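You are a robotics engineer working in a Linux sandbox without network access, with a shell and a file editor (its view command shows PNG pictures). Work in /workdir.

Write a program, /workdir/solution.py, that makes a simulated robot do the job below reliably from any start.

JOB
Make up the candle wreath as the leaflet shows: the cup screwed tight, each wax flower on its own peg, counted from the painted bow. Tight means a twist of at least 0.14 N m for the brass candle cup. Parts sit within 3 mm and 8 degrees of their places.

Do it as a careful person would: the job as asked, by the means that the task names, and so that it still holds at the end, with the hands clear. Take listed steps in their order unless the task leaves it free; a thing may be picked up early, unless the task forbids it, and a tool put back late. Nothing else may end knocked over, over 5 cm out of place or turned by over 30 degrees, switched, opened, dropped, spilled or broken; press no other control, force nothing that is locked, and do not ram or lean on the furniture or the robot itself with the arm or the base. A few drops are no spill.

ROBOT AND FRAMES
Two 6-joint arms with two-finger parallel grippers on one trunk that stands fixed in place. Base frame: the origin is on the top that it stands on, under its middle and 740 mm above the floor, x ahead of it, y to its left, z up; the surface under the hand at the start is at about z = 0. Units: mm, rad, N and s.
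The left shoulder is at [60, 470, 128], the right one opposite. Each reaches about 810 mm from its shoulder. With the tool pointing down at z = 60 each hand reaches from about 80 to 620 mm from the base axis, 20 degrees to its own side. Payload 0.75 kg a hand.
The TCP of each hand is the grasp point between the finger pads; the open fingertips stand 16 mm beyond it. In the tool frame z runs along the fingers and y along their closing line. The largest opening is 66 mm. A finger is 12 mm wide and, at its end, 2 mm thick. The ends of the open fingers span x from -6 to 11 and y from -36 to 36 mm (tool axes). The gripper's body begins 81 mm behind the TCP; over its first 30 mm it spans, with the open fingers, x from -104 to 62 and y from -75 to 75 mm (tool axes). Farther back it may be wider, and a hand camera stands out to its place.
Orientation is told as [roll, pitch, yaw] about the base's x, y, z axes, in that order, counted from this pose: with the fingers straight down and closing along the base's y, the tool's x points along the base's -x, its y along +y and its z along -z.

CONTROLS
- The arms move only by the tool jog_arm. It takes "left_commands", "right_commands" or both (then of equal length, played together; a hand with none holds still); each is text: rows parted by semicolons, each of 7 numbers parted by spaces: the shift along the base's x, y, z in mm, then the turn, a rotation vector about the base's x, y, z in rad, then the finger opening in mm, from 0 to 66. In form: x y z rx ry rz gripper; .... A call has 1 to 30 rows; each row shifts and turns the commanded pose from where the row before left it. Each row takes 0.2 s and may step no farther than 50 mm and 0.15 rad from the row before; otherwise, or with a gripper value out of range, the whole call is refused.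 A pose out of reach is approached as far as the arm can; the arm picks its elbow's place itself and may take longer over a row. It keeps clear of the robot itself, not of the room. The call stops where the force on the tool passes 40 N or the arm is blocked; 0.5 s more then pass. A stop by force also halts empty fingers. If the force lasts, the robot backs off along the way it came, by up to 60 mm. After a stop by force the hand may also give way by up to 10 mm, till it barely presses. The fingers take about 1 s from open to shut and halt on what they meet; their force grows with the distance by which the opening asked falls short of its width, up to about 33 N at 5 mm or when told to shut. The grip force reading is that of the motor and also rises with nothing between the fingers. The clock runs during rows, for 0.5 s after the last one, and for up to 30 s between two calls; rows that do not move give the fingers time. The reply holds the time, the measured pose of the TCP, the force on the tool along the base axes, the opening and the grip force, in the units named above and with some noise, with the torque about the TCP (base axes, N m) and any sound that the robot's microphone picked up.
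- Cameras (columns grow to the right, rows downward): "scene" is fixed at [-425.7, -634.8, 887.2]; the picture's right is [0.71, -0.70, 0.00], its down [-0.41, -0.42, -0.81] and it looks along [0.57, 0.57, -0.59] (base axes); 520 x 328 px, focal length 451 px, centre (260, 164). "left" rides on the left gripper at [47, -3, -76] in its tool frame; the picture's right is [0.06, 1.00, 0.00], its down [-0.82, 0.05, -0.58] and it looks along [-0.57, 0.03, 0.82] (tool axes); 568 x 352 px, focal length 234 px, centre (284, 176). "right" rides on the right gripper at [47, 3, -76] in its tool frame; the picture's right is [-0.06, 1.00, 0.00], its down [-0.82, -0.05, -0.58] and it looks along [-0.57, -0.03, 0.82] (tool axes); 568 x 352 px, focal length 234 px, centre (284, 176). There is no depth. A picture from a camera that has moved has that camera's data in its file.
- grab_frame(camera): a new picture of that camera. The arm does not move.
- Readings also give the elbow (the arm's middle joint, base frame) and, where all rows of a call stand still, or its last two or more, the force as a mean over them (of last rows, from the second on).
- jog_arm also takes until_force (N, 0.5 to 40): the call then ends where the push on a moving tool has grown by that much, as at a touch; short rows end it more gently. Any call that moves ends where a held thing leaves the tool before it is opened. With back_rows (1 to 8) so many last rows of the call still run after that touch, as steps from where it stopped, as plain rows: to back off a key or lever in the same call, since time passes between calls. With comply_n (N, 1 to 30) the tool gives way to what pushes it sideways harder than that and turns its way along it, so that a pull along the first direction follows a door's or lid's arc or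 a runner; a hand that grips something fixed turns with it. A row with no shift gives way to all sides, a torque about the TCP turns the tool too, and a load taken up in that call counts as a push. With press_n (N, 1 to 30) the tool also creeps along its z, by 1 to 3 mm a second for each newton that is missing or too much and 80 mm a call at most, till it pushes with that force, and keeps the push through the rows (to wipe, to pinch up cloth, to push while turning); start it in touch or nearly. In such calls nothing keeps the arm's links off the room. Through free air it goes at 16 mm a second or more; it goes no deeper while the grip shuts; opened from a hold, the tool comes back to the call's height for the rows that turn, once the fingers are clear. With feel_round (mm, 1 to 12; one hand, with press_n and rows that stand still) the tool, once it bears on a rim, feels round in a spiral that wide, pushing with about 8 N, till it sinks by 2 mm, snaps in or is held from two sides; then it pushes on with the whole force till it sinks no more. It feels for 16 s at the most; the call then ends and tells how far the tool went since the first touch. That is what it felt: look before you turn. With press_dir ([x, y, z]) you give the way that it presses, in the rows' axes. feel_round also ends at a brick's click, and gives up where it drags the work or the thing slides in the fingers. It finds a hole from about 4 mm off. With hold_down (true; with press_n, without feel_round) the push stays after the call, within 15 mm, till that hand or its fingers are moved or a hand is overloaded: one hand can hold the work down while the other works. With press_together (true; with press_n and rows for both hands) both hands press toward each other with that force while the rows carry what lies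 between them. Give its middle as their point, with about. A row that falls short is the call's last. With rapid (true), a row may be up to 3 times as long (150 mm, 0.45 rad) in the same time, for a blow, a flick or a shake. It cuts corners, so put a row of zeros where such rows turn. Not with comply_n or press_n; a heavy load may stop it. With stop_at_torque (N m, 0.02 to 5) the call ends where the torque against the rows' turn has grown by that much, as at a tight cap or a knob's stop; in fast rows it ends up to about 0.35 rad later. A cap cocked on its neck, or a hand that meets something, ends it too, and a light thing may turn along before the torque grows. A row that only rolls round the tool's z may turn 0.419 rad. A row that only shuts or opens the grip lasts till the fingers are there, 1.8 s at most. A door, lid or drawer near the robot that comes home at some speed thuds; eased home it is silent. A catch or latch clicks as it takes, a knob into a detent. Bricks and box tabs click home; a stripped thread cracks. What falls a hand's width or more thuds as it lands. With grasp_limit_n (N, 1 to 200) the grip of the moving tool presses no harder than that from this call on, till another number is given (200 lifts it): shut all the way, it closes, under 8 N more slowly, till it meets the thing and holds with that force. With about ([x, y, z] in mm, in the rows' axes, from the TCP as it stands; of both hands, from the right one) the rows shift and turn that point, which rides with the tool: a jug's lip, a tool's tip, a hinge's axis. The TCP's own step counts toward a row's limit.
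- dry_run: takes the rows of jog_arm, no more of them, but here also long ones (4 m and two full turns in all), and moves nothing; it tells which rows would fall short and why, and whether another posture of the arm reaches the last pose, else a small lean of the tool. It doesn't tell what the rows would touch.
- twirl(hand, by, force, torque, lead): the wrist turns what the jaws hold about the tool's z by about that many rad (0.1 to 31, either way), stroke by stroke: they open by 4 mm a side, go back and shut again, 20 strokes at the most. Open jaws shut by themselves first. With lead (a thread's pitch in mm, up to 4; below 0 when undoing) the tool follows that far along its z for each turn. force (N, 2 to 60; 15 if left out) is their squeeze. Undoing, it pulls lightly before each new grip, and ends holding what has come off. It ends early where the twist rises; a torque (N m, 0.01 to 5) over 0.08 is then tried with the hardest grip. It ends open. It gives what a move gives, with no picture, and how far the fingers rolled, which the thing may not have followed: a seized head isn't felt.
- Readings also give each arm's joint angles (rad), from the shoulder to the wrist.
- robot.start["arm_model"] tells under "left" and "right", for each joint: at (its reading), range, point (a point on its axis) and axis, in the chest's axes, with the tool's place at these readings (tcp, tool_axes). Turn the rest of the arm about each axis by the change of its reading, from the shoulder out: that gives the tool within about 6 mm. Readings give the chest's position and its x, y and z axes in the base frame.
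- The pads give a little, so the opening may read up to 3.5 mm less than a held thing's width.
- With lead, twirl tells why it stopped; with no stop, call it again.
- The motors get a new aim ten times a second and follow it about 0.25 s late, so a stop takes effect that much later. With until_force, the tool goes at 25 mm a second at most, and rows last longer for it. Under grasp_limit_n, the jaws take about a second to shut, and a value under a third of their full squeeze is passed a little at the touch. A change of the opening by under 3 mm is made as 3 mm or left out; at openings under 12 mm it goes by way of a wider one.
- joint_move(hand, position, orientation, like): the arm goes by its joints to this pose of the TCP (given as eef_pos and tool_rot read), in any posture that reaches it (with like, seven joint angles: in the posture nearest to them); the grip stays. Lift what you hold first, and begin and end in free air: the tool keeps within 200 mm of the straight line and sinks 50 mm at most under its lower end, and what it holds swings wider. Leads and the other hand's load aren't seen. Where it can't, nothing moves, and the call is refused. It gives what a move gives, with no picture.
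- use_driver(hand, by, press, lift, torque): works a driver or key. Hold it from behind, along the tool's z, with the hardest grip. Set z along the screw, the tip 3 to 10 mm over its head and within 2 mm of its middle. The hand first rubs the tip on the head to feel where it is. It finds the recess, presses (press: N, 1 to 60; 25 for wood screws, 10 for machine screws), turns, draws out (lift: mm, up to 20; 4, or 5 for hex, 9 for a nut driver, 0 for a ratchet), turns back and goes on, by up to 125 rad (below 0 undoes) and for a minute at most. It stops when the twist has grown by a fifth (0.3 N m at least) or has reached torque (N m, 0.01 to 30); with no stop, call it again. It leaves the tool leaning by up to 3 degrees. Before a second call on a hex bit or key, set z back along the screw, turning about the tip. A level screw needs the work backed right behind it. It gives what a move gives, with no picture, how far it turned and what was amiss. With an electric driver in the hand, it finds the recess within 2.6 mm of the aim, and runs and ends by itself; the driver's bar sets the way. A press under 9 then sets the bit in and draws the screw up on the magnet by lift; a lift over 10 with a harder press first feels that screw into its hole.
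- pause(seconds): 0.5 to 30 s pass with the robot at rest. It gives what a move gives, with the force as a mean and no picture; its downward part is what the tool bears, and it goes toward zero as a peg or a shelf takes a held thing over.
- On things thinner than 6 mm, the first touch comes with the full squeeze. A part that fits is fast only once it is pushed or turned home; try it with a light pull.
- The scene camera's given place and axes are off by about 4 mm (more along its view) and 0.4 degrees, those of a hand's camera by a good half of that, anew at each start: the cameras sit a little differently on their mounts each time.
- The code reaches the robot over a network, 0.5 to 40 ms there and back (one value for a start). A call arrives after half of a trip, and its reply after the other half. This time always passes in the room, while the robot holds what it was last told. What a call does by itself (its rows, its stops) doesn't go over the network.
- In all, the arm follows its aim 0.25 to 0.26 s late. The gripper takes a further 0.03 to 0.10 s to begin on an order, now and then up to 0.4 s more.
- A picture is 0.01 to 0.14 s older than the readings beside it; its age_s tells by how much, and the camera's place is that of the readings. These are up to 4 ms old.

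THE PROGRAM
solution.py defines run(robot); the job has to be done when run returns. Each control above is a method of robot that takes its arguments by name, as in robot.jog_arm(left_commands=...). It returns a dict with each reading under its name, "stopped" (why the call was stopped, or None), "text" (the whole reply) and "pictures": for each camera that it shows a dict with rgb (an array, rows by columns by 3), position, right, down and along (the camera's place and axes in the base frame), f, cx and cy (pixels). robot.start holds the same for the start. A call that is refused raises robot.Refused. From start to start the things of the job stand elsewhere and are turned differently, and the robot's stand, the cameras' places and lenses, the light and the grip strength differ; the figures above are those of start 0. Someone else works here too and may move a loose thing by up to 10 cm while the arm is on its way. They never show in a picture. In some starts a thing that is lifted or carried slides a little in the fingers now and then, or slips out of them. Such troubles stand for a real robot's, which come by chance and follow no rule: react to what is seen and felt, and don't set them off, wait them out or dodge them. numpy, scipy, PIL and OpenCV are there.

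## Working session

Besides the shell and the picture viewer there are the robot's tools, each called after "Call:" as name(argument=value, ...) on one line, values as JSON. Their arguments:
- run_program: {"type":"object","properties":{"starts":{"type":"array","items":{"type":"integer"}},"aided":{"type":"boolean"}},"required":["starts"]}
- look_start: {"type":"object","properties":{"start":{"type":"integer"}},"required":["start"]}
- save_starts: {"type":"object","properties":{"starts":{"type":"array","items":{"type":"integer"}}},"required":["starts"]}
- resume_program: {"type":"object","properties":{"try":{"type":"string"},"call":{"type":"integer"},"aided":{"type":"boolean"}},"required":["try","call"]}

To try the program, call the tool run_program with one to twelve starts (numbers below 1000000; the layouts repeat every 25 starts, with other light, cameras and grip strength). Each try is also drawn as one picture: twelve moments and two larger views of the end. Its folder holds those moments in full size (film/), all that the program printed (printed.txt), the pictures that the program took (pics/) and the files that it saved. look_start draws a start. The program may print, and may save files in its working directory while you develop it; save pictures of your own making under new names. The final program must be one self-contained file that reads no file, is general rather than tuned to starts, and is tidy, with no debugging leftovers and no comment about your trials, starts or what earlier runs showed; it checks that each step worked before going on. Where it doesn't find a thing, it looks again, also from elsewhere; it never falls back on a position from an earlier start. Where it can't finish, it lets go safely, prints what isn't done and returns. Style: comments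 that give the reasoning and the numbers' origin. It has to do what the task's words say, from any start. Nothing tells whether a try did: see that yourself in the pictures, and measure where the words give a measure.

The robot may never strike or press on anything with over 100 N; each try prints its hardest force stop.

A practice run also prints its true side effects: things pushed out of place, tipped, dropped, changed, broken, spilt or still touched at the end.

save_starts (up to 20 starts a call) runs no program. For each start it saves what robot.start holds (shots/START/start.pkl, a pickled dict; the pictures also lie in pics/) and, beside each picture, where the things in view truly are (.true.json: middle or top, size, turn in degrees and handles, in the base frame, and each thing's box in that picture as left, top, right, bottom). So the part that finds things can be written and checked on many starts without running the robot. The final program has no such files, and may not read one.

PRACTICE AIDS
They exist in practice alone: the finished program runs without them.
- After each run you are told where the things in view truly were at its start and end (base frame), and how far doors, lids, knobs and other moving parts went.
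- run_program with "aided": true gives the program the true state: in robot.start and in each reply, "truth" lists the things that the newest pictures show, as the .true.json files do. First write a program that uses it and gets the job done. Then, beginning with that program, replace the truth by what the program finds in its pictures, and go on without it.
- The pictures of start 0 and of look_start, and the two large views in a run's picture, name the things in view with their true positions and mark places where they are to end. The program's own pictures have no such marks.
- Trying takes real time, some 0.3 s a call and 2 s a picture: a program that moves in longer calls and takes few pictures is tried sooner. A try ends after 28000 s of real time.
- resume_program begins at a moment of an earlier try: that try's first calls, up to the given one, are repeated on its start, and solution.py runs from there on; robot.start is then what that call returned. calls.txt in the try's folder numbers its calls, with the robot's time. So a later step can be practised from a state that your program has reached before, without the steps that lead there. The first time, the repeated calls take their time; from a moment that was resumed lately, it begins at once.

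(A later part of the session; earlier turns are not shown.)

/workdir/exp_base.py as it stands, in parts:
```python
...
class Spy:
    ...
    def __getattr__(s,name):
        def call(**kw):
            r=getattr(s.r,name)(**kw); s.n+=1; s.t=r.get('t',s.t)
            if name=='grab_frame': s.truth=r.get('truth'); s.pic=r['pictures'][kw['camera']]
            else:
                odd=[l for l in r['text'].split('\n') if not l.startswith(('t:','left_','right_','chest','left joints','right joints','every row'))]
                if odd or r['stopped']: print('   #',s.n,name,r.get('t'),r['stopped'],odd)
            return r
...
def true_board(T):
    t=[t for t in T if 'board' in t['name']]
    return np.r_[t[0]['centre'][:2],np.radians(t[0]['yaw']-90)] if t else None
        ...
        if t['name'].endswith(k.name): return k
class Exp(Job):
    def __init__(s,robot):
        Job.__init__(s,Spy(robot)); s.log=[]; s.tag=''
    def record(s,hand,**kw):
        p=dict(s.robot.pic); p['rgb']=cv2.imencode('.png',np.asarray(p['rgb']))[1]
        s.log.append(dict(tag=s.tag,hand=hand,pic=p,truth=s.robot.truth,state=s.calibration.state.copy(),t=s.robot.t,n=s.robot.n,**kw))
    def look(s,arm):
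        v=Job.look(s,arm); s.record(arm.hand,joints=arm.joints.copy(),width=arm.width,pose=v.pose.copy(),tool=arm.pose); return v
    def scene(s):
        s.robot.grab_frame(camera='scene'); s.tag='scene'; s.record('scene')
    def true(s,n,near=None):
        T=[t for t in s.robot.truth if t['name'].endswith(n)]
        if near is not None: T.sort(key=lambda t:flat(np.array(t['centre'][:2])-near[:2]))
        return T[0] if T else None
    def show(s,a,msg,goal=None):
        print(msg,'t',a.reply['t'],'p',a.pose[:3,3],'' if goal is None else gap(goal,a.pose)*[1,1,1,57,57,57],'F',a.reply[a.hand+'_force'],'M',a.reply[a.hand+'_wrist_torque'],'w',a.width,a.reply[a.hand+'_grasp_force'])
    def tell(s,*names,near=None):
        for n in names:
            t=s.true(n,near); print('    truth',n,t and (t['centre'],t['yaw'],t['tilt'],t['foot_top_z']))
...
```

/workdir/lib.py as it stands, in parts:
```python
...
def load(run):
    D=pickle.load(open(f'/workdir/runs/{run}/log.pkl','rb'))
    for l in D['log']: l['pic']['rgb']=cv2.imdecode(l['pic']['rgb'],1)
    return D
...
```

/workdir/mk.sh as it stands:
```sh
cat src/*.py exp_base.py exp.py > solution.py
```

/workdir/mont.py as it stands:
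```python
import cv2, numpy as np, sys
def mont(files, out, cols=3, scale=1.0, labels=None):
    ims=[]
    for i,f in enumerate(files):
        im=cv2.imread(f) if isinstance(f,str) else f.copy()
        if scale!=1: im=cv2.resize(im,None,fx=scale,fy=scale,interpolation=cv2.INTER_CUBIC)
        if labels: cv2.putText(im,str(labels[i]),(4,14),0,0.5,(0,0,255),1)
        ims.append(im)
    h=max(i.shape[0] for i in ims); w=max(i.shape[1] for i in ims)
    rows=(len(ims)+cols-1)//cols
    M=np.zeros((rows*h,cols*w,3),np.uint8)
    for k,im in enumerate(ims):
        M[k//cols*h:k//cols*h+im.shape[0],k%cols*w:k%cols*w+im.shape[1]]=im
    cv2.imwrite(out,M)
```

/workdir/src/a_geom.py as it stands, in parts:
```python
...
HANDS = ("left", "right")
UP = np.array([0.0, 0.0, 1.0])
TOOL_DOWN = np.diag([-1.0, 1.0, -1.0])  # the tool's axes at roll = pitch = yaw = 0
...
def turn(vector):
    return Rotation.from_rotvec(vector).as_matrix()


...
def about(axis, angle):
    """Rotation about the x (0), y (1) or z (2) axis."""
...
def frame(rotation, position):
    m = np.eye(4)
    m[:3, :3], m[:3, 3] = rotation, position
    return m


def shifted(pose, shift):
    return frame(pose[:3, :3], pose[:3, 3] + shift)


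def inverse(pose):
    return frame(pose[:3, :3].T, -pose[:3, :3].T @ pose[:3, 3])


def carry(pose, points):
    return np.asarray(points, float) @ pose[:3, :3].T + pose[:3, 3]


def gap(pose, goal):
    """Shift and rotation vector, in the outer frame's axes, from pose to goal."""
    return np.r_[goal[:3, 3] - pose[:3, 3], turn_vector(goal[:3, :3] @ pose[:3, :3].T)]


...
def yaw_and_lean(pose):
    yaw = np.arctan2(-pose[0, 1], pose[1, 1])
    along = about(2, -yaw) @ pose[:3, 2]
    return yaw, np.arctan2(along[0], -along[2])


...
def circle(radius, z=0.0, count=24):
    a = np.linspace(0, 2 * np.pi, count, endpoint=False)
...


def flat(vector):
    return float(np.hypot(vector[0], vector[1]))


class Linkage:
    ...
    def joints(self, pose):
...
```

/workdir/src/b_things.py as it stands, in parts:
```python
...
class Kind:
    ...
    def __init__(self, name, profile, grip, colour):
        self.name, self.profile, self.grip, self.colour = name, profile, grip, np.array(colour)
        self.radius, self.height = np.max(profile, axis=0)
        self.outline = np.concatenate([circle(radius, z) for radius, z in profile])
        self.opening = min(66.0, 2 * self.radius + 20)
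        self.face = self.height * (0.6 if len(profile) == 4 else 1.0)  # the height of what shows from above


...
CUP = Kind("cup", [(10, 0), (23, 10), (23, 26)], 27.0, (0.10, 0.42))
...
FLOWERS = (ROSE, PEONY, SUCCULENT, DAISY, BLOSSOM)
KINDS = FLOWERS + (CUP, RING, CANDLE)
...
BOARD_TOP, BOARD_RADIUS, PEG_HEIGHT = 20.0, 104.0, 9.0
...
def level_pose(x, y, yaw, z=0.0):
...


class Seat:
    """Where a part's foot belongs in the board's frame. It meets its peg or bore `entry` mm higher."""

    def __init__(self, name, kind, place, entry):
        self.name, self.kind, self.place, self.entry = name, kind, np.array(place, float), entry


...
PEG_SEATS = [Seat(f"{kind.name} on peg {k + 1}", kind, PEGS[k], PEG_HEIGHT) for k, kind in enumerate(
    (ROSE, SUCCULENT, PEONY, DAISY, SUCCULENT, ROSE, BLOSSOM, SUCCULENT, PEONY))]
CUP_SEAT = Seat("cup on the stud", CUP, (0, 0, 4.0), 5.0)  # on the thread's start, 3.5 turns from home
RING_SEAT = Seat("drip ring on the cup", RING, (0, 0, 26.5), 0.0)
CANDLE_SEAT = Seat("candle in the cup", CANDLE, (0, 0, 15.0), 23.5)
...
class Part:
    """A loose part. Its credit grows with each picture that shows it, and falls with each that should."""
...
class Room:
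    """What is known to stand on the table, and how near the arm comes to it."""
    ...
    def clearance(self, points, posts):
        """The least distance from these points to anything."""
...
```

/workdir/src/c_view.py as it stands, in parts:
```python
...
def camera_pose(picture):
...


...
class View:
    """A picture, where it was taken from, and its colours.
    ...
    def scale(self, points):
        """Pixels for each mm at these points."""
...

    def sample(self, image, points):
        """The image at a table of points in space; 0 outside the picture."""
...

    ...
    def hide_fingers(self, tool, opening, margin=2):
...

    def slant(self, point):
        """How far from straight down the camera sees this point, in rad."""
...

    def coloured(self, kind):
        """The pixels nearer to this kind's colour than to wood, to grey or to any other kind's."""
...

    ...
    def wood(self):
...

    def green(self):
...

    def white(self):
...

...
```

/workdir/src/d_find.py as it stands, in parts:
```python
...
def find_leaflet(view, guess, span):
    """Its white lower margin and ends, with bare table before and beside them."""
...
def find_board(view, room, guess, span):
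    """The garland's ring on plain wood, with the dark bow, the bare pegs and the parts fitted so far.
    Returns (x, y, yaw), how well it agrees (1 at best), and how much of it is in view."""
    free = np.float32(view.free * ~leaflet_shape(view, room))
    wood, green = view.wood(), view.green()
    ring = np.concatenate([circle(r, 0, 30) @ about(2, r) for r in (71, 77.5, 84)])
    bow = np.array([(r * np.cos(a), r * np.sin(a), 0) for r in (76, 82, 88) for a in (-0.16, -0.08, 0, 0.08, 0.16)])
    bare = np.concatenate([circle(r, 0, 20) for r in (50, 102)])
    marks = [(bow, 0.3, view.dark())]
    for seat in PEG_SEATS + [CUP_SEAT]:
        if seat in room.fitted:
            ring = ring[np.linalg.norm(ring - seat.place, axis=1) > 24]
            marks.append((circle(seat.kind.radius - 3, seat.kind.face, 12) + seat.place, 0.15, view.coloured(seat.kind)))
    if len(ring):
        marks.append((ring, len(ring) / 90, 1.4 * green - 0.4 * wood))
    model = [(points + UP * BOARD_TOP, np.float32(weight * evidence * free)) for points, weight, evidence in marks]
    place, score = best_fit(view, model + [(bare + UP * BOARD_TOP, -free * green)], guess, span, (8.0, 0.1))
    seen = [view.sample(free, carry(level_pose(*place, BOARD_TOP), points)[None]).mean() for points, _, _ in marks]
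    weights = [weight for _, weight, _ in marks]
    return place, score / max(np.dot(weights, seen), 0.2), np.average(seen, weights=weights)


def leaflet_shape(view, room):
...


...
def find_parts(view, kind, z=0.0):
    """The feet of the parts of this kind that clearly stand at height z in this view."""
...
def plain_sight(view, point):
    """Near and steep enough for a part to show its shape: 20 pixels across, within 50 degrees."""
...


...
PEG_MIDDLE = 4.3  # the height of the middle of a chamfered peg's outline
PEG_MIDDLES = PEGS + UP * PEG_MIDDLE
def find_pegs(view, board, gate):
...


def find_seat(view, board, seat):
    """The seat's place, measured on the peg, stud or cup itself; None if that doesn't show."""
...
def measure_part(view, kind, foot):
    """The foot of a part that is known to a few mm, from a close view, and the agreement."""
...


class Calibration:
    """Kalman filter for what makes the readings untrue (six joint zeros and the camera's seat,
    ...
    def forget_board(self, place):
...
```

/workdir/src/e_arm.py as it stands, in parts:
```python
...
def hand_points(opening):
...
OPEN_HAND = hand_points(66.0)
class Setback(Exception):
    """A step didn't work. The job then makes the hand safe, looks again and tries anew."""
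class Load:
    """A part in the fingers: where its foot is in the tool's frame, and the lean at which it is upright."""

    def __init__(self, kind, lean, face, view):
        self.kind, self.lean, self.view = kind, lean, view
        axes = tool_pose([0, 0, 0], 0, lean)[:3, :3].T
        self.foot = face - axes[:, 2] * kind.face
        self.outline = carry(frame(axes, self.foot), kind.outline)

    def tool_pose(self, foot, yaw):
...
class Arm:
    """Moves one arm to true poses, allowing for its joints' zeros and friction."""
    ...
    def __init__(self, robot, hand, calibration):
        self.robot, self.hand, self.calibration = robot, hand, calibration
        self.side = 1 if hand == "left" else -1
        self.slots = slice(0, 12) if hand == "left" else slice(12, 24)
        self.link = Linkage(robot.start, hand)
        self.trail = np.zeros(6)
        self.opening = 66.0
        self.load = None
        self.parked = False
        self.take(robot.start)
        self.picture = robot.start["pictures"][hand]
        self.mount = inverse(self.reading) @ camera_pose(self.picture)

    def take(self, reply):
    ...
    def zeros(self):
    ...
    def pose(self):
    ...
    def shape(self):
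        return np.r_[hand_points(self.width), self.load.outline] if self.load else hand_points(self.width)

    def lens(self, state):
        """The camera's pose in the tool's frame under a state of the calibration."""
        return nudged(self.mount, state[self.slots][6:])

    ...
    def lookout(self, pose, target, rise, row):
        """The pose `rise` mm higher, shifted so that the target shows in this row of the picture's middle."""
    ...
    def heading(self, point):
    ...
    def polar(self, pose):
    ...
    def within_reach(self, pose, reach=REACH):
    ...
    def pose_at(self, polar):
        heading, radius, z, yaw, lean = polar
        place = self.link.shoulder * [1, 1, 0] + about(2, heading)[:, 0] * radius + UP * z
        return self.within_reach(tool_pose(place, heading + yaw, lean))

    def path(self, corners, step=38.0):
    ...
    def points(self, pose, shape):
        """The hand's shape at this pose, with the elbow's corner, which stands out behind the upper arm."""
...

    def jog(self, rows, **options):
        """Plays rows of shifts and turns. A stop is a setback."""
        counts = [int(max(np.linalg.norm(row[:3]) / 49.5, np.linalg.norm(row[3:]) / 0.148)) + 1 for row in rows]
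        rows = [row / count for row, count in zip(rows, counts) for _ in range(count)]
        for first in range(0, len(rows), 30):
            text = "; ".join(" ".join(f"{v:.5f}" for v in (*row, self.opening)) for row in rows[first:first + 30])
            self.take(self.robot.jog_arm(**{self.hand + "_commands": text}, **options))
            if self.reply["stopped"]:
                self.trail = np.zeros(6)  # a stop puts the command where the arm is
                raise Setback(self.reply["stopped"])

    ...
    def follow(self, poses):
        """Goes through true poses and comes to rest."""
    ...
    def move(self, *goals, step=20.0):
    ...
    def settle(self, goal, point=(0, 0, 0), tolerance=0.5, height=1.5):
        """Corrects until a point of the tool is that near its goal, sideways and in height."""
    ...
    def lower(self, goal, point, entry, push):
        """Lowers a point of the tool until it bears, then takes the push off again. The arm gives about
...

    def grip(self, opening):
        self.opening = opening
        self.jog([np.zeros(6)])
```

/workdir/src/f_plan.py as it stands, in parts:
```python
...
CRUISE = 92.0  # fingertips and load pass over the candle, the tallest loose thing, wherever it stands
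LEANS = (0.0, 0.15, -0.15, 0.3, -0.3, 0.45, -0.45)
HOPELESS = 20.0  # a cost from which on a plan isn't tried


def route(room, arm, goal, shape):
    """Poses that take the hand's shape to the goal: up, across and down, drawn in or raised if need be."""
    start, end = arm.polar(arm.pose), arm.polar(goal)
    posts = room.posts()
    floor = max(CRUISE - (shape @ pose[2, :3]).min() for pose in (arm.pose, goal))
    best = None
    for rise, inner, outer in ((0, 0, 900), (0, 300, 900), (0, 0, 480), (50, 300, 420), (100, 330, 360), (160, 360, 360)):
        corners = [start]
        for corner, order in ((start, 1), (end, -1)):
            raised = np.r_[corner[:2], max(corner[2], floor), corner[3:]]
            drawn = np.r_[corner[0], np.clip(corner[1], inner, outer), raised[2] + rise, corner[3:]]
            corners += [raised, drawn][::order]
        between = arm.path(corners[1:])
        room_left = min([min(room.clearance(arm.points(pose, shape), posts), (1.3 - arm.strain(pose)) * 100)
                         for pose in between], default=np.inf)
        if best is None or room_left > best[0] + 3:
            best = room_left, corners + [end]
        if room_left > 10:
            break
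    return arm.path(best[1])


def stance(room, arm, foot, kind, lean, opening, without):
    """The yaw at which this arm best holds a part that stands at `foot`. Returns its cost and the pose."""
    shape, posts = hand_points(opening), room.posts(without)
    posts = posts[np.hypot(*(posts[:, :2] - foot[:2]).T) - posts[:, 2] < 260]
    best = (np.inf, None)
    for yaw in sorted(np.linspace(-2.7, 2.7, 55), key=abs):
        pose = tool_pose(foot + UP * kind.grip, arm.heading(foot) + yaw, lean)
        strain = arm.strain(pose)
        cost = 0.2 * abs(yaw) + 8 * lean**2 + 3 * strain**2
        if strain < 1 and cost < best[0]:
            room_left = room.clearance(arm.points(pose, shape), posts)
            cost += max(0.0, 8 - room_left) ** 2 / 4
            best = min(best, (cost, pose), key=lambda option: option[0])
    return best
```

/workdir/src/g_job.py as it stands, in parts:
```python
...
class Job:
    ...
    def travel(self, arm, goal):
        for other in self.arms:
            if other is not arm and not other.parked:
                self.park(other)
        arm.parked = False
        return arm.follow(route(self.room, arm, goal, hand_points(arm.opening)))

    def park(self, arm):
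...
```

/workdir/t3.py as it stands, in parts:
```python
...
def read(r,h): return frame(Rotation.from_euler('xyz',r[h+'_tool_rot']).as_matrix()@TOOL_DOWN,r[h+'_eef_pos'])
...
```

```bash
cd /workdir && grep -n "" runs/010_start7/printed.txt | sed -n 92,125p | cut -c1-200; python3 - <<'E'
from lib import *
D=pickle.load(open('runs/010_start7/log.pkl','rb'))
L=D['log'] if isinstance(D,dict) else D
print(L[0].keys())
T=[l for l in L if 'cup' in l['tag']]
print([l['tag'] for l in T])
def im(l):
    p=l['pic']['rgb']
    if p.ndim<3: p=cv2.imdecode(p,1)
    return cv2.cvtColor(p,cv2.COLOR_RGB2BGR)[20:260,130:440]
S=[T[i] for i in (0,1,2,8,14,20,21,22,23,-1)]
mont([im(l) for l in S],'v/a.png',5,labels=[l['tag'] for l in S])
E
```

```text
92:settle [-1.91  0.21 -0.55 -0.03 -0.02  0.01] 8
93:regrip t 148.4 p [301.7    4.26  48.52] [-0.88  0.15  0.52  1.55  1.68 -0.58] F [ 8.4 11.   0.3] M [-0.43, -0.06, -0.04] w 44.4 21.9
94:   rolled 1.779 of 1.75 q6 -0.905842239794997
95:stroke 4 0 t 150.8 p [291.52   7.2   53.78] [-11.06   3.09   5.78  -0.94  -0.58 -99.43] F [ -5.3 -11.7  -6.1] M [0.2, -0.12, 0.05] w 44.0 20.9
96:    truth cup ([289.0, 12.0, 40.0], -86.0, 3, [26.0, 54.0])
97:    truth board ([289.0, 11.0, 20.0], -137.0, 3, [-1.0, 42.0])
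98:   rolled 1.769 of 1.75 q6 0.8630835085619666
99:stroke 4 1 t 152.8 p [289.99   6.96  53.79] [-12.59   2.85   5.79  -1.48   4.79 158.9 ] F [ -4.8 -12.3  -6.6] M [0.05, -0.07, 0.03] w 44.0 20.7
100:    truth cup ([295.0, 8.0, 40.0], 174.0, 3, [25.0, 54.0])
101:    truth board ([295.0, 7.0, 20.0], 123.0, 3, [-3.0, 43.0])
102:   rolled 1.756 of 1.75 q6 2.619561248180667
103:stroke 4 2 t 154.6 p [290.68   7.61  53.57] [-11.9    3.5    5.57  -5.82   1.9   59.48] F [ -4.5 -13.7  -7.3] M [0.25, -0.09, 0.04] w 44.0 21.3
104:    truth cup ([292.0, 1.0, 40.0], 74.0, 5, [25.0, 56.0])
105:    truth board ([293.0, -1.0, 21.0], 23.0, 4, [-3.0, 44.0])
106:   rolled -5.226 of -5.25 q6 -2.599704018937025
107:settle [-5.27  2.08 -1.81  0.    0.01  0.01] 8
108:regrip t 166.7 p [307.64   2.08  49.97] [ 5.06 -2.03  1.97  0.11  0.02 -0.75] F [ 1.8 -2.6 22.9] M [-0.16, -0.06, -0.05] w 4.8 22.1
109:   # 156 jog_arm 167.7 stopped in row 3 (right hand): the torque grew by the amount asked; the commanded pose is now the measured one ['stopped in row 3 (right hand): the torque grew by the amount
110:   rolled 0.182 of 1.75 q6 -2.488945343242252
111:stroke 5 0 t 167.7 p [308.68   2.98  50.21] [  6.1   -1.14   2.21   0.77  -0.03 -11.28] F [-3.9 -5.4 -0.5] M [0.21, -0.15, -0.03] w 4.1 21.6
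112:    truth cup ([321.0, -14.0, 34.0], 137.0, 0, [21.0, 47.0])
113:    truth board ([321.0, -14.0, 15.0], 23.0, 0, [0.0, 29.0])
114:   rolled -0.004 of 0.012 q6 -2.493085951695444
115:nudge t 169.4 p [308.68   2.98  50.31] [  6.1   -1.13   2.31   0.78  -0.02 -11.16] F [-2.2 -3.8 -2.3] M [0.26, -0.04, 0.0] w 4.1 22.0
116:    truth cup ([321.0, -14.0, 34.0], 137.0, 0, [21.0, 47.0])
117:    truth board ([321.0, -14.0, 15.0], 23.0, 0, [0.0, 29.0])
118:   rolled 0.009 of 0.012 q6 -2.481730042964239
119:nudge t 171.1 p [308.68   2.97  50.31] [  6.1   -1.14   2.31   0.75  -0.04 -11.67] F [-2.4 -4.7 -2.1] M [0.27, -0.03, 0.08] w 4.1 22.7
120:    truth cup ([321.0, -14.0, 34.0], 137.0, 0, [21.0, 47.0])
121:    truth board ([321.0, -14.0, 15.0], 23.0, 0, [0.0, 29.0])
122:   rolled 0.012 of 0.012 q6 -2.470091755360004
123:nudge t 172.8 p [308.46   2.67  50.32] [  5.88  -1.44   2.32   0.45  -0.07 -12.36] F [ -5.7 -10.2  -4.4] M [0.26, -0.02, 0.06] w 4.1 21.7
124:    truth cup ([321.0, -14.0, 34.0], 137.0, 0, [21.0, 47.0])
125:    truth board ([321.0, -14.0, 15.0], 24.0, 0, [0.0, 29.0])
dict_keys(['tag', 'hand', 'pic', 'pose', 'tool', 'width', 'truth', 'state', 'reading'])
['cup over', 'cup round', 'cup shut', 'cup held', 'cup hover', 'cup hover', 'cup hover', 'cup on', 'cup on', 'cup on', 'cup on', 'cup on', 'cup tw', 'cup tw', 'cup tw', 'cup tw', 'cup tw', 'cup tw', 'cup tw', 'cup tw', 'cup tw', 'cup tw', 'cup tw', 'cup tw', 'cup tw', 'cup tw', 'cup tw', 'cup tw', 'cup tw', 'cup tw', 'cup tw', 'cup tw', 'cup tw', 'cup tw', 'cup tw', 'cup tw', 'cup tw', 'cup tw', 'cup tw', 'cup tw', 'cup tw', 'cup tw', 'cup tw', 'cup tw', 'cup done']
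```

View /workdir/v/a.png

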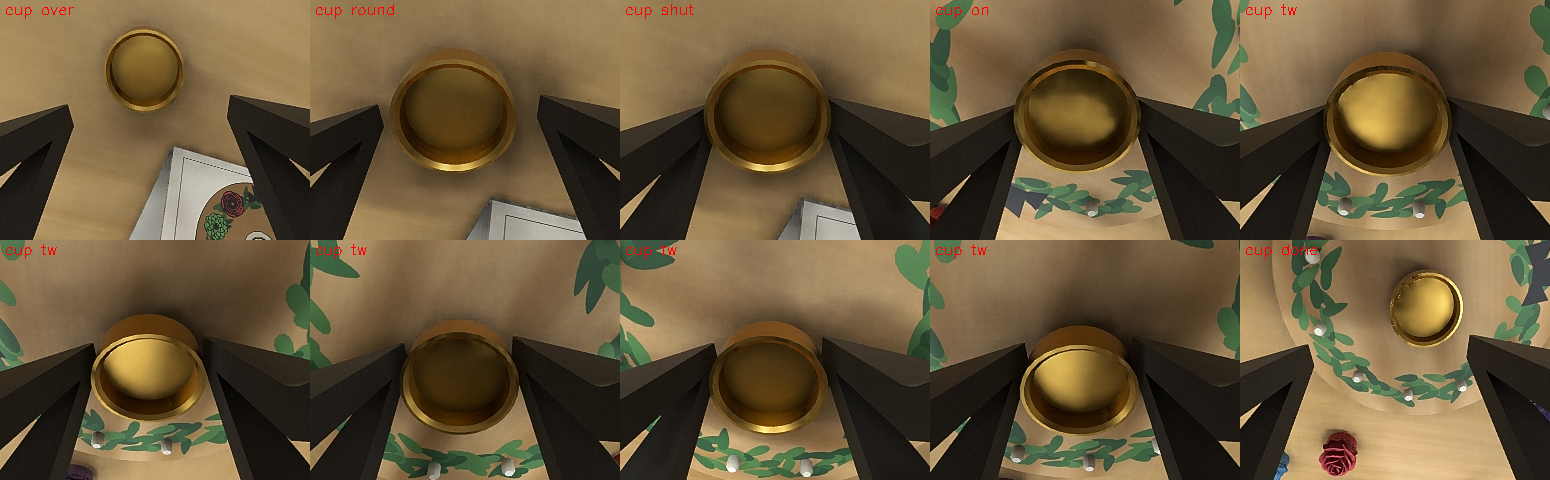

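```bash
cd /workdir && cp exp.py exp_survey.py && python3 - <<'E'
s=open('src/e_arm.py').read()
s=s.replace('''            if self.reply["stopped"]:
                self.trail = np.zeros(6)  # a stop puts the command where the arm is
''','''            for row in rows[first:first + 30]:
                self.aim = turn(row[3:]) @ self.aim
            if self.reply["stopped"]:
                self.trail, self.aim = np.zeros(6), self.reading[:3, :3]  # a stop puts the command where the arm is
''')
s=s.replace('''        self.picture = robot''','''        self.aim = self.reading[:3, :3]  # the commanded orientation
        self.picture = robot''')
open('src/e_arm.py','w').write(s)
s=open('src/g_job.py').read()
s=s.replace("return arm.follow(route","arm.follow(route")
open('src/g_job.py','w').write(s)
E
cat > exp.py <<'E'
def experiment(x):
    a=x.arms[1]; R0=a.aim.copy()
    for b in x.arms: x.park(b)
    def go():
        x.travel(a,tool_pose([300,-100,160],a.heading([300,-100,160])+2.6)); a.settle(tool_pose([300,-100,150],a.heading([300,-100,160])+2.6))
    def test(name,axis,**o):
        p0=a.pose[:3,3]; q0=a.joints; W=[]
        for s in (1,1,1,1,-1,-1,-1,-1):
            a.jog([np.r_[0,0,0,axis*1.3*s]],**o); W.append(np.linalg.norm(a.pose[:3,3]-p0))
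        print(name,'axis-read',np.degrees(axis-a.reading[:3,2]),np.array(W),(a.joints-q0)*1000)
    go(); test('reading at start',a.aim[:,2])
    go(); test('nominal',(a.aim@R0.T@TOOL_DOWN)[:,2])
    go(); test('trail',a.link.pose(a.joints+a.trail)[:3,2])
    go(); e=Rotation.from_matrix(a.reading[:3,:3]@TOOL_DOWN).as_euler('xyz'); R=a.reading.copy()
    a.take(x.robot.joint_move(hand=a.hand,position=list(R[:3,3]+[0,0,10]),orientation=list(e))); a.aim=R[:3,:3]; print(a.reply['t'],gap(R,a.reading)*[1,1,1,57,57,57])
    go(); test('joint_move',a.aim[:,2])
E
sh mk.sh
```

```text
(no output)
```

Call:
run_program(starts=[1], aided=true)

```text
start 1: the program ran to its end; ended at 116 s after 69 calls; force stops 0; side effects: none; picture: runs/013_start1/film.png
truly, at the start (base frame, mm): wreath board middle [272.0, 52.0, 15.0], turned -98.0 degrees; wreath rose middle [320.0, 316.0, 20.0], turned 145.0 degrees; wreath succulent middle [34.0, -188.0, 15.0], turned -150.0 degrees; wreath peony middle [345.0, -358.0, 16.0], turned 94.0 degrees; wreath daisy middle [356.0, 226.0, 10.0], turned 39.0 degrees; wreath succulent middle [277.0, 414.0, 15.0], turned -156.0 degrees; wreath rose middle [260.0, -200.0, 20.0], turned 79.0 degrees; wreath blossom middle [72.0, 148.0, 12.0], turned -50.0 degrees; wreath succulent middle [114.0, 83.0, 15.0], turned 107.0 degrees; wreath peony middle [236.0, 253.0, 16.0], turned 69.0 degrees; pillar candle middle [167.0, -126.0, 39.0], turned -8.0 degrees; china drip ring middle [422.0, 435.0, 6.0], turned 177.0 degrees; brass candle cup middle [343.0, -131.0, 13.0], turned 13.0 degrees; candle wreath leaflet middle [529.0, 135.0, 133.0], turned -97.0 degrees; tall upright middle [365.0, -537.0, 107.0], turned -90.0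 degrees; short upright middle [315.0, -537.0, 65.0], turned -90.0 degrees
truly, at the end (base frame, mm): wreath board middle [272.0, 52.0, 15.0], turned -98.0 degrees; wreath rose middle [320.0, 316.0, 20.0], turned 145.0 degrees; wreath succulent middle [34.0, -188.0, 15.0], turned -150.0 degrees; wreath peony middle [345.0, -358.0, 16.0], turned 94.0 degrees; wreath daisy middle [356.0, 226.0, 10.0], turned 39.0 degrees; wreath succulent middle [277.0, 414.0, 15.0], turned -156.0 degrees; wreath rose middle [260.0, -200.0, 20.0], turned 79.0 degrees; wreath blossom middle [72.0, 148.0, 12.0], turned -50.0 degrees; wreath succulent middle [114.0, 83.0, 15.0], turned 107.0 degrees; wreath peony middle [236.0, 253.0, 16.0], turned 69.0 degrees; pillar candle middle [167.0, -126.0, 39.0], turned -8.0 degrees; china drip ring middle [422.0, 435.0, 6.0], turned 177.0 degrees; brass candle cup middle [343.0, -131.0, 13.0], turned 13.0 degrees; candle wreath leaflet middle [529.0, 135.0, 133.0], turned -97.0 degrees; tall upright middle [365.0, -537.0, 107.0], turned -90.0 degrees; short upright middle [315.0, -537.0, 65.0], turned -90.0 degrees
reading at start axis-read [0.99 1.83 0.07] [1.87 2.4  2.89 4.71 2.68 1.43 7.48 8.83] [ -0.02 -14.46  -7.85  -7.56   8.05   6.15]
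nominal axis-read [ 1.16  1.82 -0.02] [1.24 1.49 1.31 0.92 2.08 1.32 1.36 2.52] [-0.39 -7.03  2.39  2.03  0.02  3.41]
trail axis-read [-0.1   0.43  0.  ] [7.55 8.81 6.68 1.92 5.41 8.87 3.62 1.35] [ 0.38  3.06 -6.57 -6.92  7.59 -3.49]
95.0 [-2.   -2.1   3.6  -0.86  0.6   0.01]
joint_move axis-read [ 0.66  0.93 -0.03] [2.74 3.59 3.72 3.35 3.32 3.48 3.57 3.68] [0.04 5.56 2.1  2.81 8.27 6.47]
```

```bash
cd /workdir && python3 - <<'E'
s=open('src/e_arm.py').read()
s=s.replace('''        return np.r_[hand_points(self.width), self.load.outline] if self.load else hand_points(self.width)
''','''        hand = hand_points(max(self.width, self.opening))
        return np.r_[hand, self.load.outline] if self.load else hand
''')
s=s.replace('''    def jog(self, rows''','''    def anchor(self):
        """Rows only ever add to a command that isn't told. A joint move sets it to a known pose."""
        self.aim, self.trail = self.reading[:3, :3], np.zeros(6)
        self.take(self.robot.joint_move(
            hand=self.hand, position=self.reading[:3, 3].tolist(), like=list(self.reply[self.hand + "_joint angles"]),
            orientation=Rotation.from_matrix(self.aim @ TOOL_DOWN).as_euler("xyz").tolist()))

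    def jog(self, rows''')
s=s.replace('''    def grip(self, opening):''','''    def roll(self, angle, step=0.148, **options):
        """Turns the last joint alone, clockwise as the tool sees it."""
        count = int(np.ceil(abs(angle) / step))
        self.jog([np.r_[0, 0, 0, self.aim[:, 2] * angle / count]] * count, **options)

    def grip(self, opening):''')
s=s.replace('''        return self.within_reach(tool_pose(place, heading + yaw, lean))
''','''        for share in (1, 0.8, 0.6, 0.4, 0.2, 0):  # less lean where the wrist's pitch would end
            pose = self.within_reach(tool_pose(place, heading + yaw, lean * share))
            if self.link.joints(pose)[4] - self.zeros[4] < self.link.high[4] - 0.05:
                break
        return pose
''')
open('src/e_arm.py','w').write(s)

s=open('src/d_find.py').read()
s=s.replace('''view.coloured(seat.kind)))
''','''view.coloured(seat.kind)))
        elif seat is not CUP_SEAT:
            marks.append((circle(2.5, PEG_MIDDLE, 6) + seat.place, 0.05, white))
''').replace("    wood, green = view.wood(), view.green()\n","    wood, green, white = view.wood(), view.green(), view.white()\n")
open('src/d_find.py','w').write(s)

s=open('src/f_plan.py').read()
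s=s.replace("def route(room, arm, goal, shape):","def route(room, arm, goal):").replace("    posts = room.posts()\n    floor","    posts, shape = room.posts(), arm.shape\n    floor")
a=s.index('def stance')
s=s[:a]+'''def stance(room, arm, foot, kind, lean, thing):
    """The yaw at which this arm best takes up or sets down a part at `foot`, which is that of
    `thing`, a loose part or a seat. Returns its cost and the yaw."""
    shape, posts = hand_points(kind.opening if isinstance(thing, Part) else kind.release), room.posts(thing)
    posts = posts[np.hypot(*(posts[:, :2] - foot[:2]).T) - posts[:, 2] < 260]
    yaws = sorted(np.linspace(-2.7, 2.7, 55), key=abs)
    if thing is CUP_SEAT:  # upright, and wound back for the first stroke
        yaws = [STROKE] if lean == 0 else []
    best = (np.inf, 0.0)
    for yaw in yaws:
        pose = tool_pose(foot + UP * kind.grip, arm.heading(foot) + yaw, lean)
        strain = max(arm.strain(pose), arm.strain(arm.lookout(pose, foot, LOOK_RISE, 45)) - 0.2)
        cost = 0.2 * abs(yaw) + 8 * lean**2 + 3 * strain**2
        if strain < 1 and cost < best[0]:
            room_left = room.clearance(arm.points(pose, shape), posts)
            best = min(best, (cost + max(0.0, 8 - room_left) ** 2 / 4, arm.heading(foot) + yaw))
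    return best


def free_spot(room, kind, users):
    """The bare place on the table that suits these (arm, lean) best."""
    posts = room.posts()
    spots = [np.array([x, y, 0.0]) for x in range(100, 520, 25) for y in range(-350, 375, 25)]
    spots = [spot for spot in spots if room.clearance(spot[None] - UP * 60, posts) > kind.radius + 35]
    spots.sort(key=lambda spot: sum((flat(spot - arm.link.shoulder) - 400) ** 2 for arm, _ in users))
    return min(spots[:24:2], key=lambda spot: sum(stance(room, arm, spot, kind, lean, Part(kind, spot))[0] for arm, lean in users))
'''
s=s.replace('''HOPELESS =''','''LOOK_RISE = 50.0  # from this far above a place the fingertips and load still clear a rose, the tallest flower
STROKE = 2.6  # the wrist rolls from this far back to this far forward
HOPELESS =''')
open('src/f_plan.py','w').write(s)
s=open('src/b_things.py').read()
s=s.replace('''        self.opening = min(66.0, 2 * self.radius + 20)
''','''        self.opening, self.release = min(66.0, 2 * self.radius + 20), min(66.0, 2 * self.radius + 11)
''')
open('src/b_things.py','w').write(s)
E
cat > src/g_job.py <<'E'


# ------------------------------------------------------------------ looking

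class Lookout:
    """Keeps the room's map and the arms' calibration up to date, and takes the hands about."""

    # Looks at the left half of the table as (x, y, z, yaw); together they cover the arm's reach.
    TABLE_LOOKS = ((180, 30, 260, 0.2), (130, 220, 320, -0.3), (300, 380, 320, 1.15), (300, 380, 260, 0.15))

    def __init__(self, robot):
        self.robot = robot
        self.calibration = Calibration()
        self.arms = [Arm(robot, hand, self.calibration) for hand in HANDS]
        self.room = Room()
        self.surveys = 0

    def note(self, *words):
        pass

    def blank_view(self, arm, picture, joints):
        view = View(picture, arm.camera(joints, self.calibration.state))
        view.joints, view.tool = joints, arm.link.pose(joints + arm.zeros)
        view.hide_fingers(view.tool, arm.width)
        if arm.load:
            view.free[view.shape(carry(view.tool, arm.load.outline), 7)] = 0
        return view

    def look(self, arm):
        picture = self.robot.grab_frame(camera=arm.hand)["pictures"][arm.hand]
        arm.joints = arm.link.joints(camera_pose(picture) @ inverse(arm.mount))
        return self.blank_view(arm, picture, arm.joints)

    def travel(self, arm, goal):
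        for other in self.arms:
            if other is not arm:
                self.park(other)
        if arm.parked:
            arm.anchor()
        arm.parked = False
        arm.follow(route(self.room, arm, goal))

    def park(self, arm):
        if not arm.parked:
            arm.follow(route(self.room, arm, tool_pose([300, 440 * arm.side, 260], 0)))
            arm.parked = True

    def glance(self):
        """Finds the leaflet and the board roughly with the scene camera, past the parked arms."""
        for arm in self.arms:
            self.park(arm)
        picture = self.robot.grab_frame(camera="scene")["pictures"]["scene"]
        view = View(picture, camera_pose(picture))
        if self.room.leaflet is None:
            self.room.leaflet, _ = find_leaflet(view, (500, 100, 0), (160, 320, 0.2))
        place, agreement, _ = find_board(view, self.room, (300, 100, 0), (300, 400, np.pi))
        self.room.board = level_pose(*place, BOARD_TOP)
        self.note("glance", place, agreement)

    def board_poses(self, arm, leans, distances):
        """Safe poses that have the board in the middle of the picture, each with the pegs that it shows."""
        board, posts = self.room.board, self.room.posts()
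        view = View(arm.picture, arm.mount)
        view.hide_fingers(np.eye(4), 66, margin=8)
        for yaw, lean, distance in itertools.product(np.linspace(-2.6, 2.6, 9), leans, distances):
            pose = tool_pose([0, 0, 0], arm.heading(board[:3, 3]) + yaw, lean)
            camera = pose @ arm.mount
            pose = shifted(pose, board[:3, 3] - camera[:3, 3] - camera[:3, 2] * distance)
            pose = arm.within_reach(shifted(pose, UP * max(0, CRUISE + 35 - pose[2, 3])), 575)
            view.pose, view.joints = pose @ arm.mount, arm.link.joints(pose) - arm.zeros
            numbers = np.flatnonzero(view.sample(view.free, carry(board, PEG_MIDDLES)[None])[0] > 0.9)
            # Before calibration the hand may be 30 mm from where it is read.
            if len(numbers) > 5 and arm.strain(pose) < 0.7 and self.room.clearance(arm.points(pose, OPEN_HAND), posts) > 30:
                yield pose, view, numbers

    def calibration_poses(self, arm):
        """The five poses from which the pegs tell most about this arm."""
        options = [(pose, self.calibration.information(arm, view, numbers))
                   for pose, view, numbers in self.board_poses(arm, (-0.6, -0.3, 0, 0.3), (210, 280, 360))]
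        known, chosen = np.linalg.inv(self.calibration.spread), []
        while options and len(chosen) < 5:
            pose, information = options.pop(np.argmax([np.linalg.slogdet(known + option[1])[1] for option in options]))
            known = known + information
            chosen.append(pose)
        return sorted(chosen, key=lambda pose: arm.polar(pose)[3])

    def learn(self, arm, view):
        """Improves the calibration from the pegs in this view. True if they fitted."""
        # 48 mm allow for the uncalibrated hand; less than half a peg's pitch of yaw keeps the count right.
        place, agreement, share = find_board(view, self.room, self.calibration.state[24:], (48, 48, 0.1))
        learnt = self.calibration.learn(arm, view, *find_pegs(view, level_pose(*place, BOARD_TOP), 18))
        self.note("learn", (place - self.calibration.state[24:]) * [1, 1, 57], agreement, share, learnt)
        self.room.board = level_pose(*self.calibration.state[24:], BOARD_TOP)
        return learnt

    def calibrate(self, arm):
        """All five looks have to agree; if they don't, the board has moved, and they are made anew."""
        before = self.calibration.state.copy(), self.calibration.spread.copy()
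        for attempt in range(4):
            if attempt or self.room.board is None:
                self.calibration.state, self.calibration.spread = before[0].copy(), before[1].copy()
                self.glance()
                self.calibration.forget_board(place_of(self.room.board))
            misfits = 0
            for pose in self.calibration_poses(arm):
                self.travel(arm, pose)
                view = self.look(arm)
                misfits += not self.learn(arm, view)
            if misfits <= attempt // 2:
                return
        raise Setback("the board's pegs don't show well enough")

    def notice(self, view):
        """Brings the map of the loose parts up to date from a view. Closer views count for more."""
        room, free = self.room, view.free.copy()
        hidden = [view.shape(seat.kind.outline + room.foot(seat), 3) for seat in room.fitted]
        hidden += [leaflet_shape(view, room), view.shape(carry(room.board, circle(BOARD_RADIUS - 2)))]
        view.free[np.any(hidden, axis=0)] = 0
        seen = []
        for kind in KINDS:
            for foot in find_parts(view, kind):
                if room.clearance(foot[None] - UP * 60, np.array(room.PEDESTALS)) < 0 or not -430 < foot[1] < 750:
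                    continue
                part = next((part for part in room.loose if part.kind is kind and flat(part.foot - foot) < 35), None)
                if part is None:
                    room.loose.append(part := Part(kind, foot, 0.0))
                if view.scale(foot) > 0.7 * part.credit or flat(part.foot - foot) > 12:
                    part.foot = foot
                part.credit = min(1.2, part.credit + view.scale(foot))
                seen.append(part)
        for part in room.loose:
            if part not in seen and plain_sight(view, part.foot) and view.sample(view.free, (part.kind.outline + part.foot)[None]).mean() > 0.9:
                part.credit -= view.scale(part.foot)
        room.loose = [part for part in room.loose if part.credit > 0]
        view.free = free

    def survey(self, arm, learning=False):
        """Looks over this arm's half of the table, each time from somewhere else."""
        swing = (0.0, 0.6, -0.6)[self.surveys // 2 % 3]
        self.surveys += 1
        arm.opening = 66.0
        for x, y, z, yaw in self.TABLE_LOOKS:
            pose = tool_pose([x, y * arm.side, z], (yaw + swing) * arm.side, -0.3)
            if self.room.clearance(arm.points(pose, OPEN_HAND), self.room.posts()) > 15 and arm.strain(pose) < 1.3:
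                self.travel(arm, pose)
                view = self.look(arm)
                if learning:
                    self.learn(arm, view)
                self.notice(view)

    def review(self):
        """Finds the board anew, wherever it has got to, and returns a view of all of it."""
        for _ in range(5):
            middle = self.room.board[:3, 3]
            arm = min(self.arms, key=lambda arm: flat(middle - arm.link.shoulder) + 100 * arm.parked)
            options = [(len(numbers) - view.slant(middle) - 0.2 * abs(arm.polar(pose)[3] - arm.polar(arm.pose)[3]), pose)
                       for pose, view, numbers in self.board_poses(arm, (-0.45, -0.3, 0), (290,))]
            if options:
                arm.opening = 66.0
                self.travel(arm, max(options, key=lambda option: option[0])[1])
                view = self.look(arm)
                place, agreement, share = find_board(view, self.room, place_of(self.room.board), (120, 120, np.pi))
                self.note("review", place * [1, 1, 57], agreement, share)
                if agreement > 0.5:
                    self.room.board = level_pose(*place, BOARD_TOP)
                    if share > 0.85:
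                        self.notice(view)
                        return view
                    continue
            self.glance()
        raise Setback("the board isn't to be found")
E
cat > src/h_work.py <<'E'


# ------------------------------------------------------------------ the job

class Job(Lookout):
    def __init__(self, robot):
        super().__init__(robot)
        self.tight = False

    def pick(self, arm, part, lean):
        room, kind = self.room, part.kind
        arm.opening = kind.opening
        # The first look is from a height that is safe whatever has been moved, the second from close by.
        for rise in (CRUISE + 16 - kind.grip, max(LOOK_RISE, kind.height + 30 - kind.grip)):
            foot = part.foot
            cost, yaw = stance(room, arm, foot, kind, lean, part)
            if cost > HOPELESS:
                raise Setback(f"there is no room round the {kind.name}")
            self.travel(arm, arm.lookout(tool_pose(foot + UP * kind.grip, yaw, lean), foot + UP * kind.face, rise, 65))
            above = self.look(arm)
            self.notice(above)
            self.note("above", cost, part.foot - foot, part.credit)
            if part not in room.loose or flat(part.foot - foot) > 20:
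                raise Setback(f"the {kind.name} isn't where it was")
        foot, agreement = measure_part(above, kind, part.foot)
        if agreement < 0.5:
            raise Setback(f"the {kind.name} doesn't show clearly")
        grasp = tool_pose(foot + UP * kind.grip, yaw, lean)
        hover = shifted(grasp, UP * (kind.height + 22 - kind.grip))
        arm.move(shifted(grasp, UP * rise), hover)
        arm.settle(hover, tolerance=1.0, height=4)
        arm.move(grasp)
        arm.settle(grasp, tolerance=1.0)

        # Two sights from different sides give the part's height as well, as this arm reckons it.
        beside = self.look(arm)
        other, agreement = measure_part(beside, kind, foot)
        slopes = [ray / ray[2] for ray in (foot + UP * kind.face - view.pose[:3, 3] for view in (above, beside))]
        apart = slopes[1] - slopes[0]
        self.note("beside", other - foot, agreement, "dz", (foot - other) @ apart / (apart @ apart))
        foot = foot + slopes[0] * np.clip((foot - other) @ apart / (apart @ apart), -4, 4)
        arm.settle(tool_pose(foot + UP * kind.grip, yaw, lean), tolerance=1.0)

        arm.grip(0)
        if not arm.holds(kind):
            raise Setback(f"the fingers didn't close on the {kind.name}")
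        held = self.look(arm)
        foot, agreement = measure_part(held, kind, foot)
        arm.load = Load(kind, lean, yaw_and_lean(held.tool)[1], carry(inverse(held.tool), foot + UP * kind.face), held)
        self.note("held", arm.load.foot, agreement, arm.width)
        room.loose.remove(part)

    def bring(self, arm, foot, thing, rise, row):
        """Takes the load over a place so that the camera sees that past it. Returns the view and the yaw."""
        load = arm.load
        cost, yaw = stance(self.room, arm, foot, load.kind, load.planned, thing)
        if cost > HOPELESS:
            raise Setback(f"there is no room to set the {load.kind.name} down")
        target = foot if thing not in (RING_SEAT, CANDLE_SEAT) else self.room.board[:3, 3] + UP * CUP.height
        self.travel(arm, arm.lookout(load.tool_pose(foot, yaw), target, rise, row))
        if not arm.holds(load.kind):
            raise Setback(f"the {load.kind.name} is lost")
        return self.look(arm), yaw

    def set_down(self, arm, foot, yaw, entry, push):
        """Lowers the load onto a place until it bears. Returns how high its foot is over the place."""
        goal, point = arm.load.tool_pose(foot, yaw), arm.load.foot
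        hover = arm.hover(goal, point, entry + 5)
        arm.move(shifted(goal, UP * (arm.pose[2, 3] - goal[2, 3])), hover)
        arm.settle(hover, point, tolerance=0.4, height=2.5)
        self.note("hover", carry(arm.pose, point) - foot)
        height = arm.lower(goal, point, entry, push)
        self.note("down", height, carry(arm.pose, point) - foot)
        return height

    def let_go(self, arm):
        kind, arm.load = arm.load.kind, None
        arm.grip(kind.release)

    def put_aside(self, arm, taker):
        """Stands the load on a bare place, where `taker` (arm, lean) can take it up."""
        kind = arm.load.kind
        part = Part(kind, free_spot(self.room, kind, [(arm, arm.load.planned), taker]))
        view, yaw = self.bring(arm, part.foot, part, CRUISE, 40)
        self.notice(view)
        if self.room.clearance(part.foot[None], self.room.posts()) < kind.radius + 20:
            raise Setback("the bare place has been taken")
        self.set_down(arm, part.foot, yaw, 2, 8)
        self.let_go(arm)
        self.room.loose.append(part)

    def place(self, arm, seat):
        room, kind = self.room, seat.kind
        foot = room.foot(seat)
        for rise in (max(CRUISE - foot[2], LOOK_RISE + 15), LOOK_RISE):
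            view, yaw = self.bring(arm, foot, seat, rise, 30)
            place, agreement, share = find_board(view, room, place_of(room.board), (16, 16, 0))
            self.note("board", place - place_of(room.board), agreement, share)
            board = level_pose(*place, BOARD_TOP)
            before, foot = foot, find_seat(view, board, seat) if agreement > 0.4 else None
            if foot is None:
                raise Setback("the board isn't where it was")
            self.note("seat", foot - before)
            room.board = shifted(room.board, foot - room.foot(seat))
        height = self.set_down(arm, foot, yaw, seat.entry, 9 if kind in FLOWERS else 6)
        if height > max(seat.entry / 2, 4):
            raise Setback(f"the {kind.name} didn't go down onto its seat")
        if seat is CUP_SEAT:
            return self.screw(arm)
        self.let_go(arm)
        room.fitted.append(seat)
        pose = tool_pose(foot + UP * kind.grip, yaw, yaw_and_lean(arm.pose)[1])
        self.travel(arm, arm.within_reach(arm.lookout(pose, foot + UP * kind.face, max(CRUISE - foot[2], kind.height + 14) + 16 - kind.grip, 65)))
        seen, agreement = measure_part(self.look(arm), kind, foot)
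        self.note("placed", seen - foot, agreement)

    def fit(self, seat):
        """Takes a part of the seat's kind there, or else to where it can be taken there from."""
        room, kind = self.room, seat.kind
        wanted = sum(other.kind is kind and other not in room.fitted for other in SEATS)
        parts = sorted((part for part in room.loose if part.kind is kind), key=lambda part: -part.credit)[:wanted]
        if not parts:
            for arm in self.arms:
                self.survey(arm)
            raise Setback(f"no {kind.name} was in sight")
        users = list(itertools.product(self.arms, LEANS))
        placing = {user: stance(room, user[0], room.foot(seat), kind, user[1], seat)[0] for user in users}
        taker = min(users, key=placing.get)
        relay = placing[taker] + 3  # a second grasp is worth avoiding, but not at any price
        cost, part, (arm, lean) = min(
            ((stance(room, user[0], part.foot, kind, user[1], part)[0] + min(placing[user], relay), part, user)
             for part in parts for user in users), key=lambda plan: plan[0])
        self.note("PLAN", seat.name, arm.hand, lean, cost, "direct" if placing[arm, lean] <= relay else "relay")
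        if cost > HOPELESS:
            raise Setback(f"no hand can take the {kind.name} to its seat")
        self.pick(arm, part, lean)
        if placing[arm, lean] <= relay:
            self.place(arm, seat)
        else:
            self.put_aside(arm, taker)
E
python3 - <<'E'
s=open('/workdir/src/e_arm.py').read()
s=s.replace('''    def __init__(self, kind, lean, face, view):
        self.kind, self.lean, self.view = kind, lean, view
''','''    def __init__(self, kind, planned, lean, face, view):
        self.kind, self.planned, self.lean, self.view = kind, planned, lean, view
''')
s=s.replace('''    def lens(self, state):''','''    def holds(self, kind):
        """The pads give up to 3.5 mm, and a flower's petals make it a little uneven."""
        return self.opening == 0 and abs(self.width + 1.5 - 2 * kind.radius) < 5

    def lens(self, state):''')
open('/workdir/src/e_arm.py','w').write(s)
s=open('/workdir/src/b_things.py').read()
s=s.replace('''class Seat:''','''def place_of(pose):
    return np.r_[pose[:2, 3], np.arctan2(pose[1, 0], pose[0, 0])]


class Seat:''').replace('''23.5)
''','''23.5)
SEATS = [CUP_SEAT, *PEG_SEATS, RING_SEAT, CANDLE_SEAT]
''')
open('/workdir/src/b_things.py','w').write(s)
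s=open('/workdir/exp_base.py').read()
a=s.index('class Exp(Job)')
s=s[:a]+'''def fmt(w):
    return f'{w:.2f}' if isinstance(w,(float,np.floating)) else str(w)
class Exp(Job):
    def __init__(s,robot):
        Job.__init__(s,Spy(robot)); s.log=[]; s.tag=''
    def note(s,*w):
        LOG.write(f'{s.robot.n:4d} {s.robot.t:6.1f} v{len(s.log)-1} '+' '.join(map(fmt,w))+'\\n'); LOG.flush()
        if s.log: s.log[-1]['tag']+=' '+str(w[0])
        if w[0] in ('hover','down','held') and AIDED:
            a=[a for a in s.arms if a.load][0]; s.look(a); s.log[-1]['tag']='x'+w[0]; s.judge(a)
    def judge(s,a):
        k=a.load.kind; p=carry(a.pose,a.load.foot); t=s.true(k.name,p); b=true_board(s.robot.truth)
        if t is None or b is None: return
        c=np.array(t['centre']); d=min([c-carry(level_pose(*b,20),q.place) for q in SEATS if q.kind is k],key=flat)
        LOG.write(f"          truth: off seat {d[:2]} foot z {t['foot_top_z'][0]} (est {p[2]:.1f}) tilt {t['tilt']} board {b*[1,1,57.3]} F {a.reply[a.hand+'_force']}\\n")
    def record(s,hand,**kw):
        p=dict(s.robot.pic); p['rgb']=cv2.imencode('.png',np.asarray(p['rgb']))[1]
        s.log.append(dict(tag=s.tag,hand=hand,pic=p,truth=s.robot.truth,state=s.calibration.state.copy(),t=s.robot.t,n=s.robot.n,board=s.room.board,leaflet=s.room.leaflet,
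            fitted=[SEATS.index(q) for q in s.room.fitted],loose=[(q.kind.name,q.foot,q.credit) for q in s.room.loose],**kw))
    def look(s,arm):
        v=Job.look(s,arm); L=arm.load
        s.record(arm.hand,joints=arm.joints.copy(),width=arm.width,pose=v.pose.copy(),tool=arm.pose,load=L and dict(kind=L.kind.name,foot=L.foot,lean=L.lean,outline=L.outline)); return v
    def glance(s):
        try: Job.glance(s)
        finally: s.record('scene')
    def true(s,n,near=None):
        T=[t for t in s.robot.truth or [] if t['name'].endswith(n)]
        if near is not None: T.sort(key=lambda t:flat(np.array(t['centre'][:2])-near[:2]))
        return T[0] if T else None
    def show(s,a,*msg):
        s.note(*msg,'p',a.pose[:3,3],'q6',a.joints[5],'F',a.reply[a.hand+'_force'],'M',a.reply[a.hand+'_wrist_torque'],'w',a.width,a.reply[a.hand+'_grasp_force'])
    def tell(s,*names,near=None):
        T=[(n,s.true(n,near)) for n in names]
        LOG.write('          truth '+' '.join(f"{n} {t['centre']} yaw {t['yaw']} tilt {t['tilt']} z {t['foot_top_z'][0]}" for n,t in T if t)+'\\n')
def run(robot):
    global LOG,AIDED
    LOG=open('log.txt','w'); AIDED='truth' in robot.start
    x=Exp(robot)
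    try: experiment(x)
    except Exception: traceback.print_exc(file=sys.stdout)
    LOG.close()
    pickle.dump(dict(start=robot.start,log=x.log,state=x.calibration.state,spread=x.calibration.spread),open('log.pkl','wb'))
'''
s=s.replace("print('   #',s.n,name,r.get('t'),r['stopped'],odd)","LOG.write(f\"   # {s.n} {name} {r.get('t')} {r['stopped']} {odd}\\n\")")
open('/workdir/exp_base.py','w').write(s)
E
cat > exp.py <<'E'
def screw(x,a):
    a.load=None; x.room.fitted.append(CUP_SEAT); foot=x.room.foot(CUP_SEAT)
    def rep(*m): x.show(a,*m); x.look(a); x.tell('cup','board')
    seated=False
    for stroke in range(7):
        for k in range(4):
            try: a.roll(1.3,press_n=3,press_dir=[0,0,-1],stop_at_torque=.08)
            except Setback: seated=True
            rep('stroke',stroke,k)
            if seated: break
        if seated: break
        a.grip(66); a.roll(-STROKE-a.joints[5]); v=x.look(a); foot,ag=measure_part(v,CUP,foot-UP*.8); x.note('regrip',foot,ag)
        a.settle(frame(a.pose[:3,:3],foot+UP*CUP.grip)); a.grip(0); rep('shut')
    if a.joints[5]>2:
        a.grip(66); a.roll(-2); a.grip(0)
    for k in range(30):
        a.jog([np.r_[0,0,0,a.aim[:,2]*.015]]+[np.zeros(6)]*3,press_n=14,press_dir=[0,0,-1],hold_down=True); rep('tighten',k)
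    a.grip(66); rep('open')
Exp.screw=screw
def experiment(x):
    for a in x.arms: x.calibrate(a); x.survey(a,True)
    x.note('map',[(p.kind.name,p.foot[:2].round(),round(p.credit,1)) for p in x.room.loose])
    for seat in SEATS:
        for k in range(3):
            try: x.fit(seat)
            except Setback as e:
                x.note('SETBACK',e); print(seat.name,e)
                for a in x.arms:
                    if a.load: x.put_aside(a,(a,0))
                x.review()
            if seat in x.room.fitted: break
        if seat is CUP_SEAT: x.review()
    x.review()
    for a in x.arms: x.park(a)
E
sh mk.sh; python3 -c "import solution"
```

```text
(no output)
```

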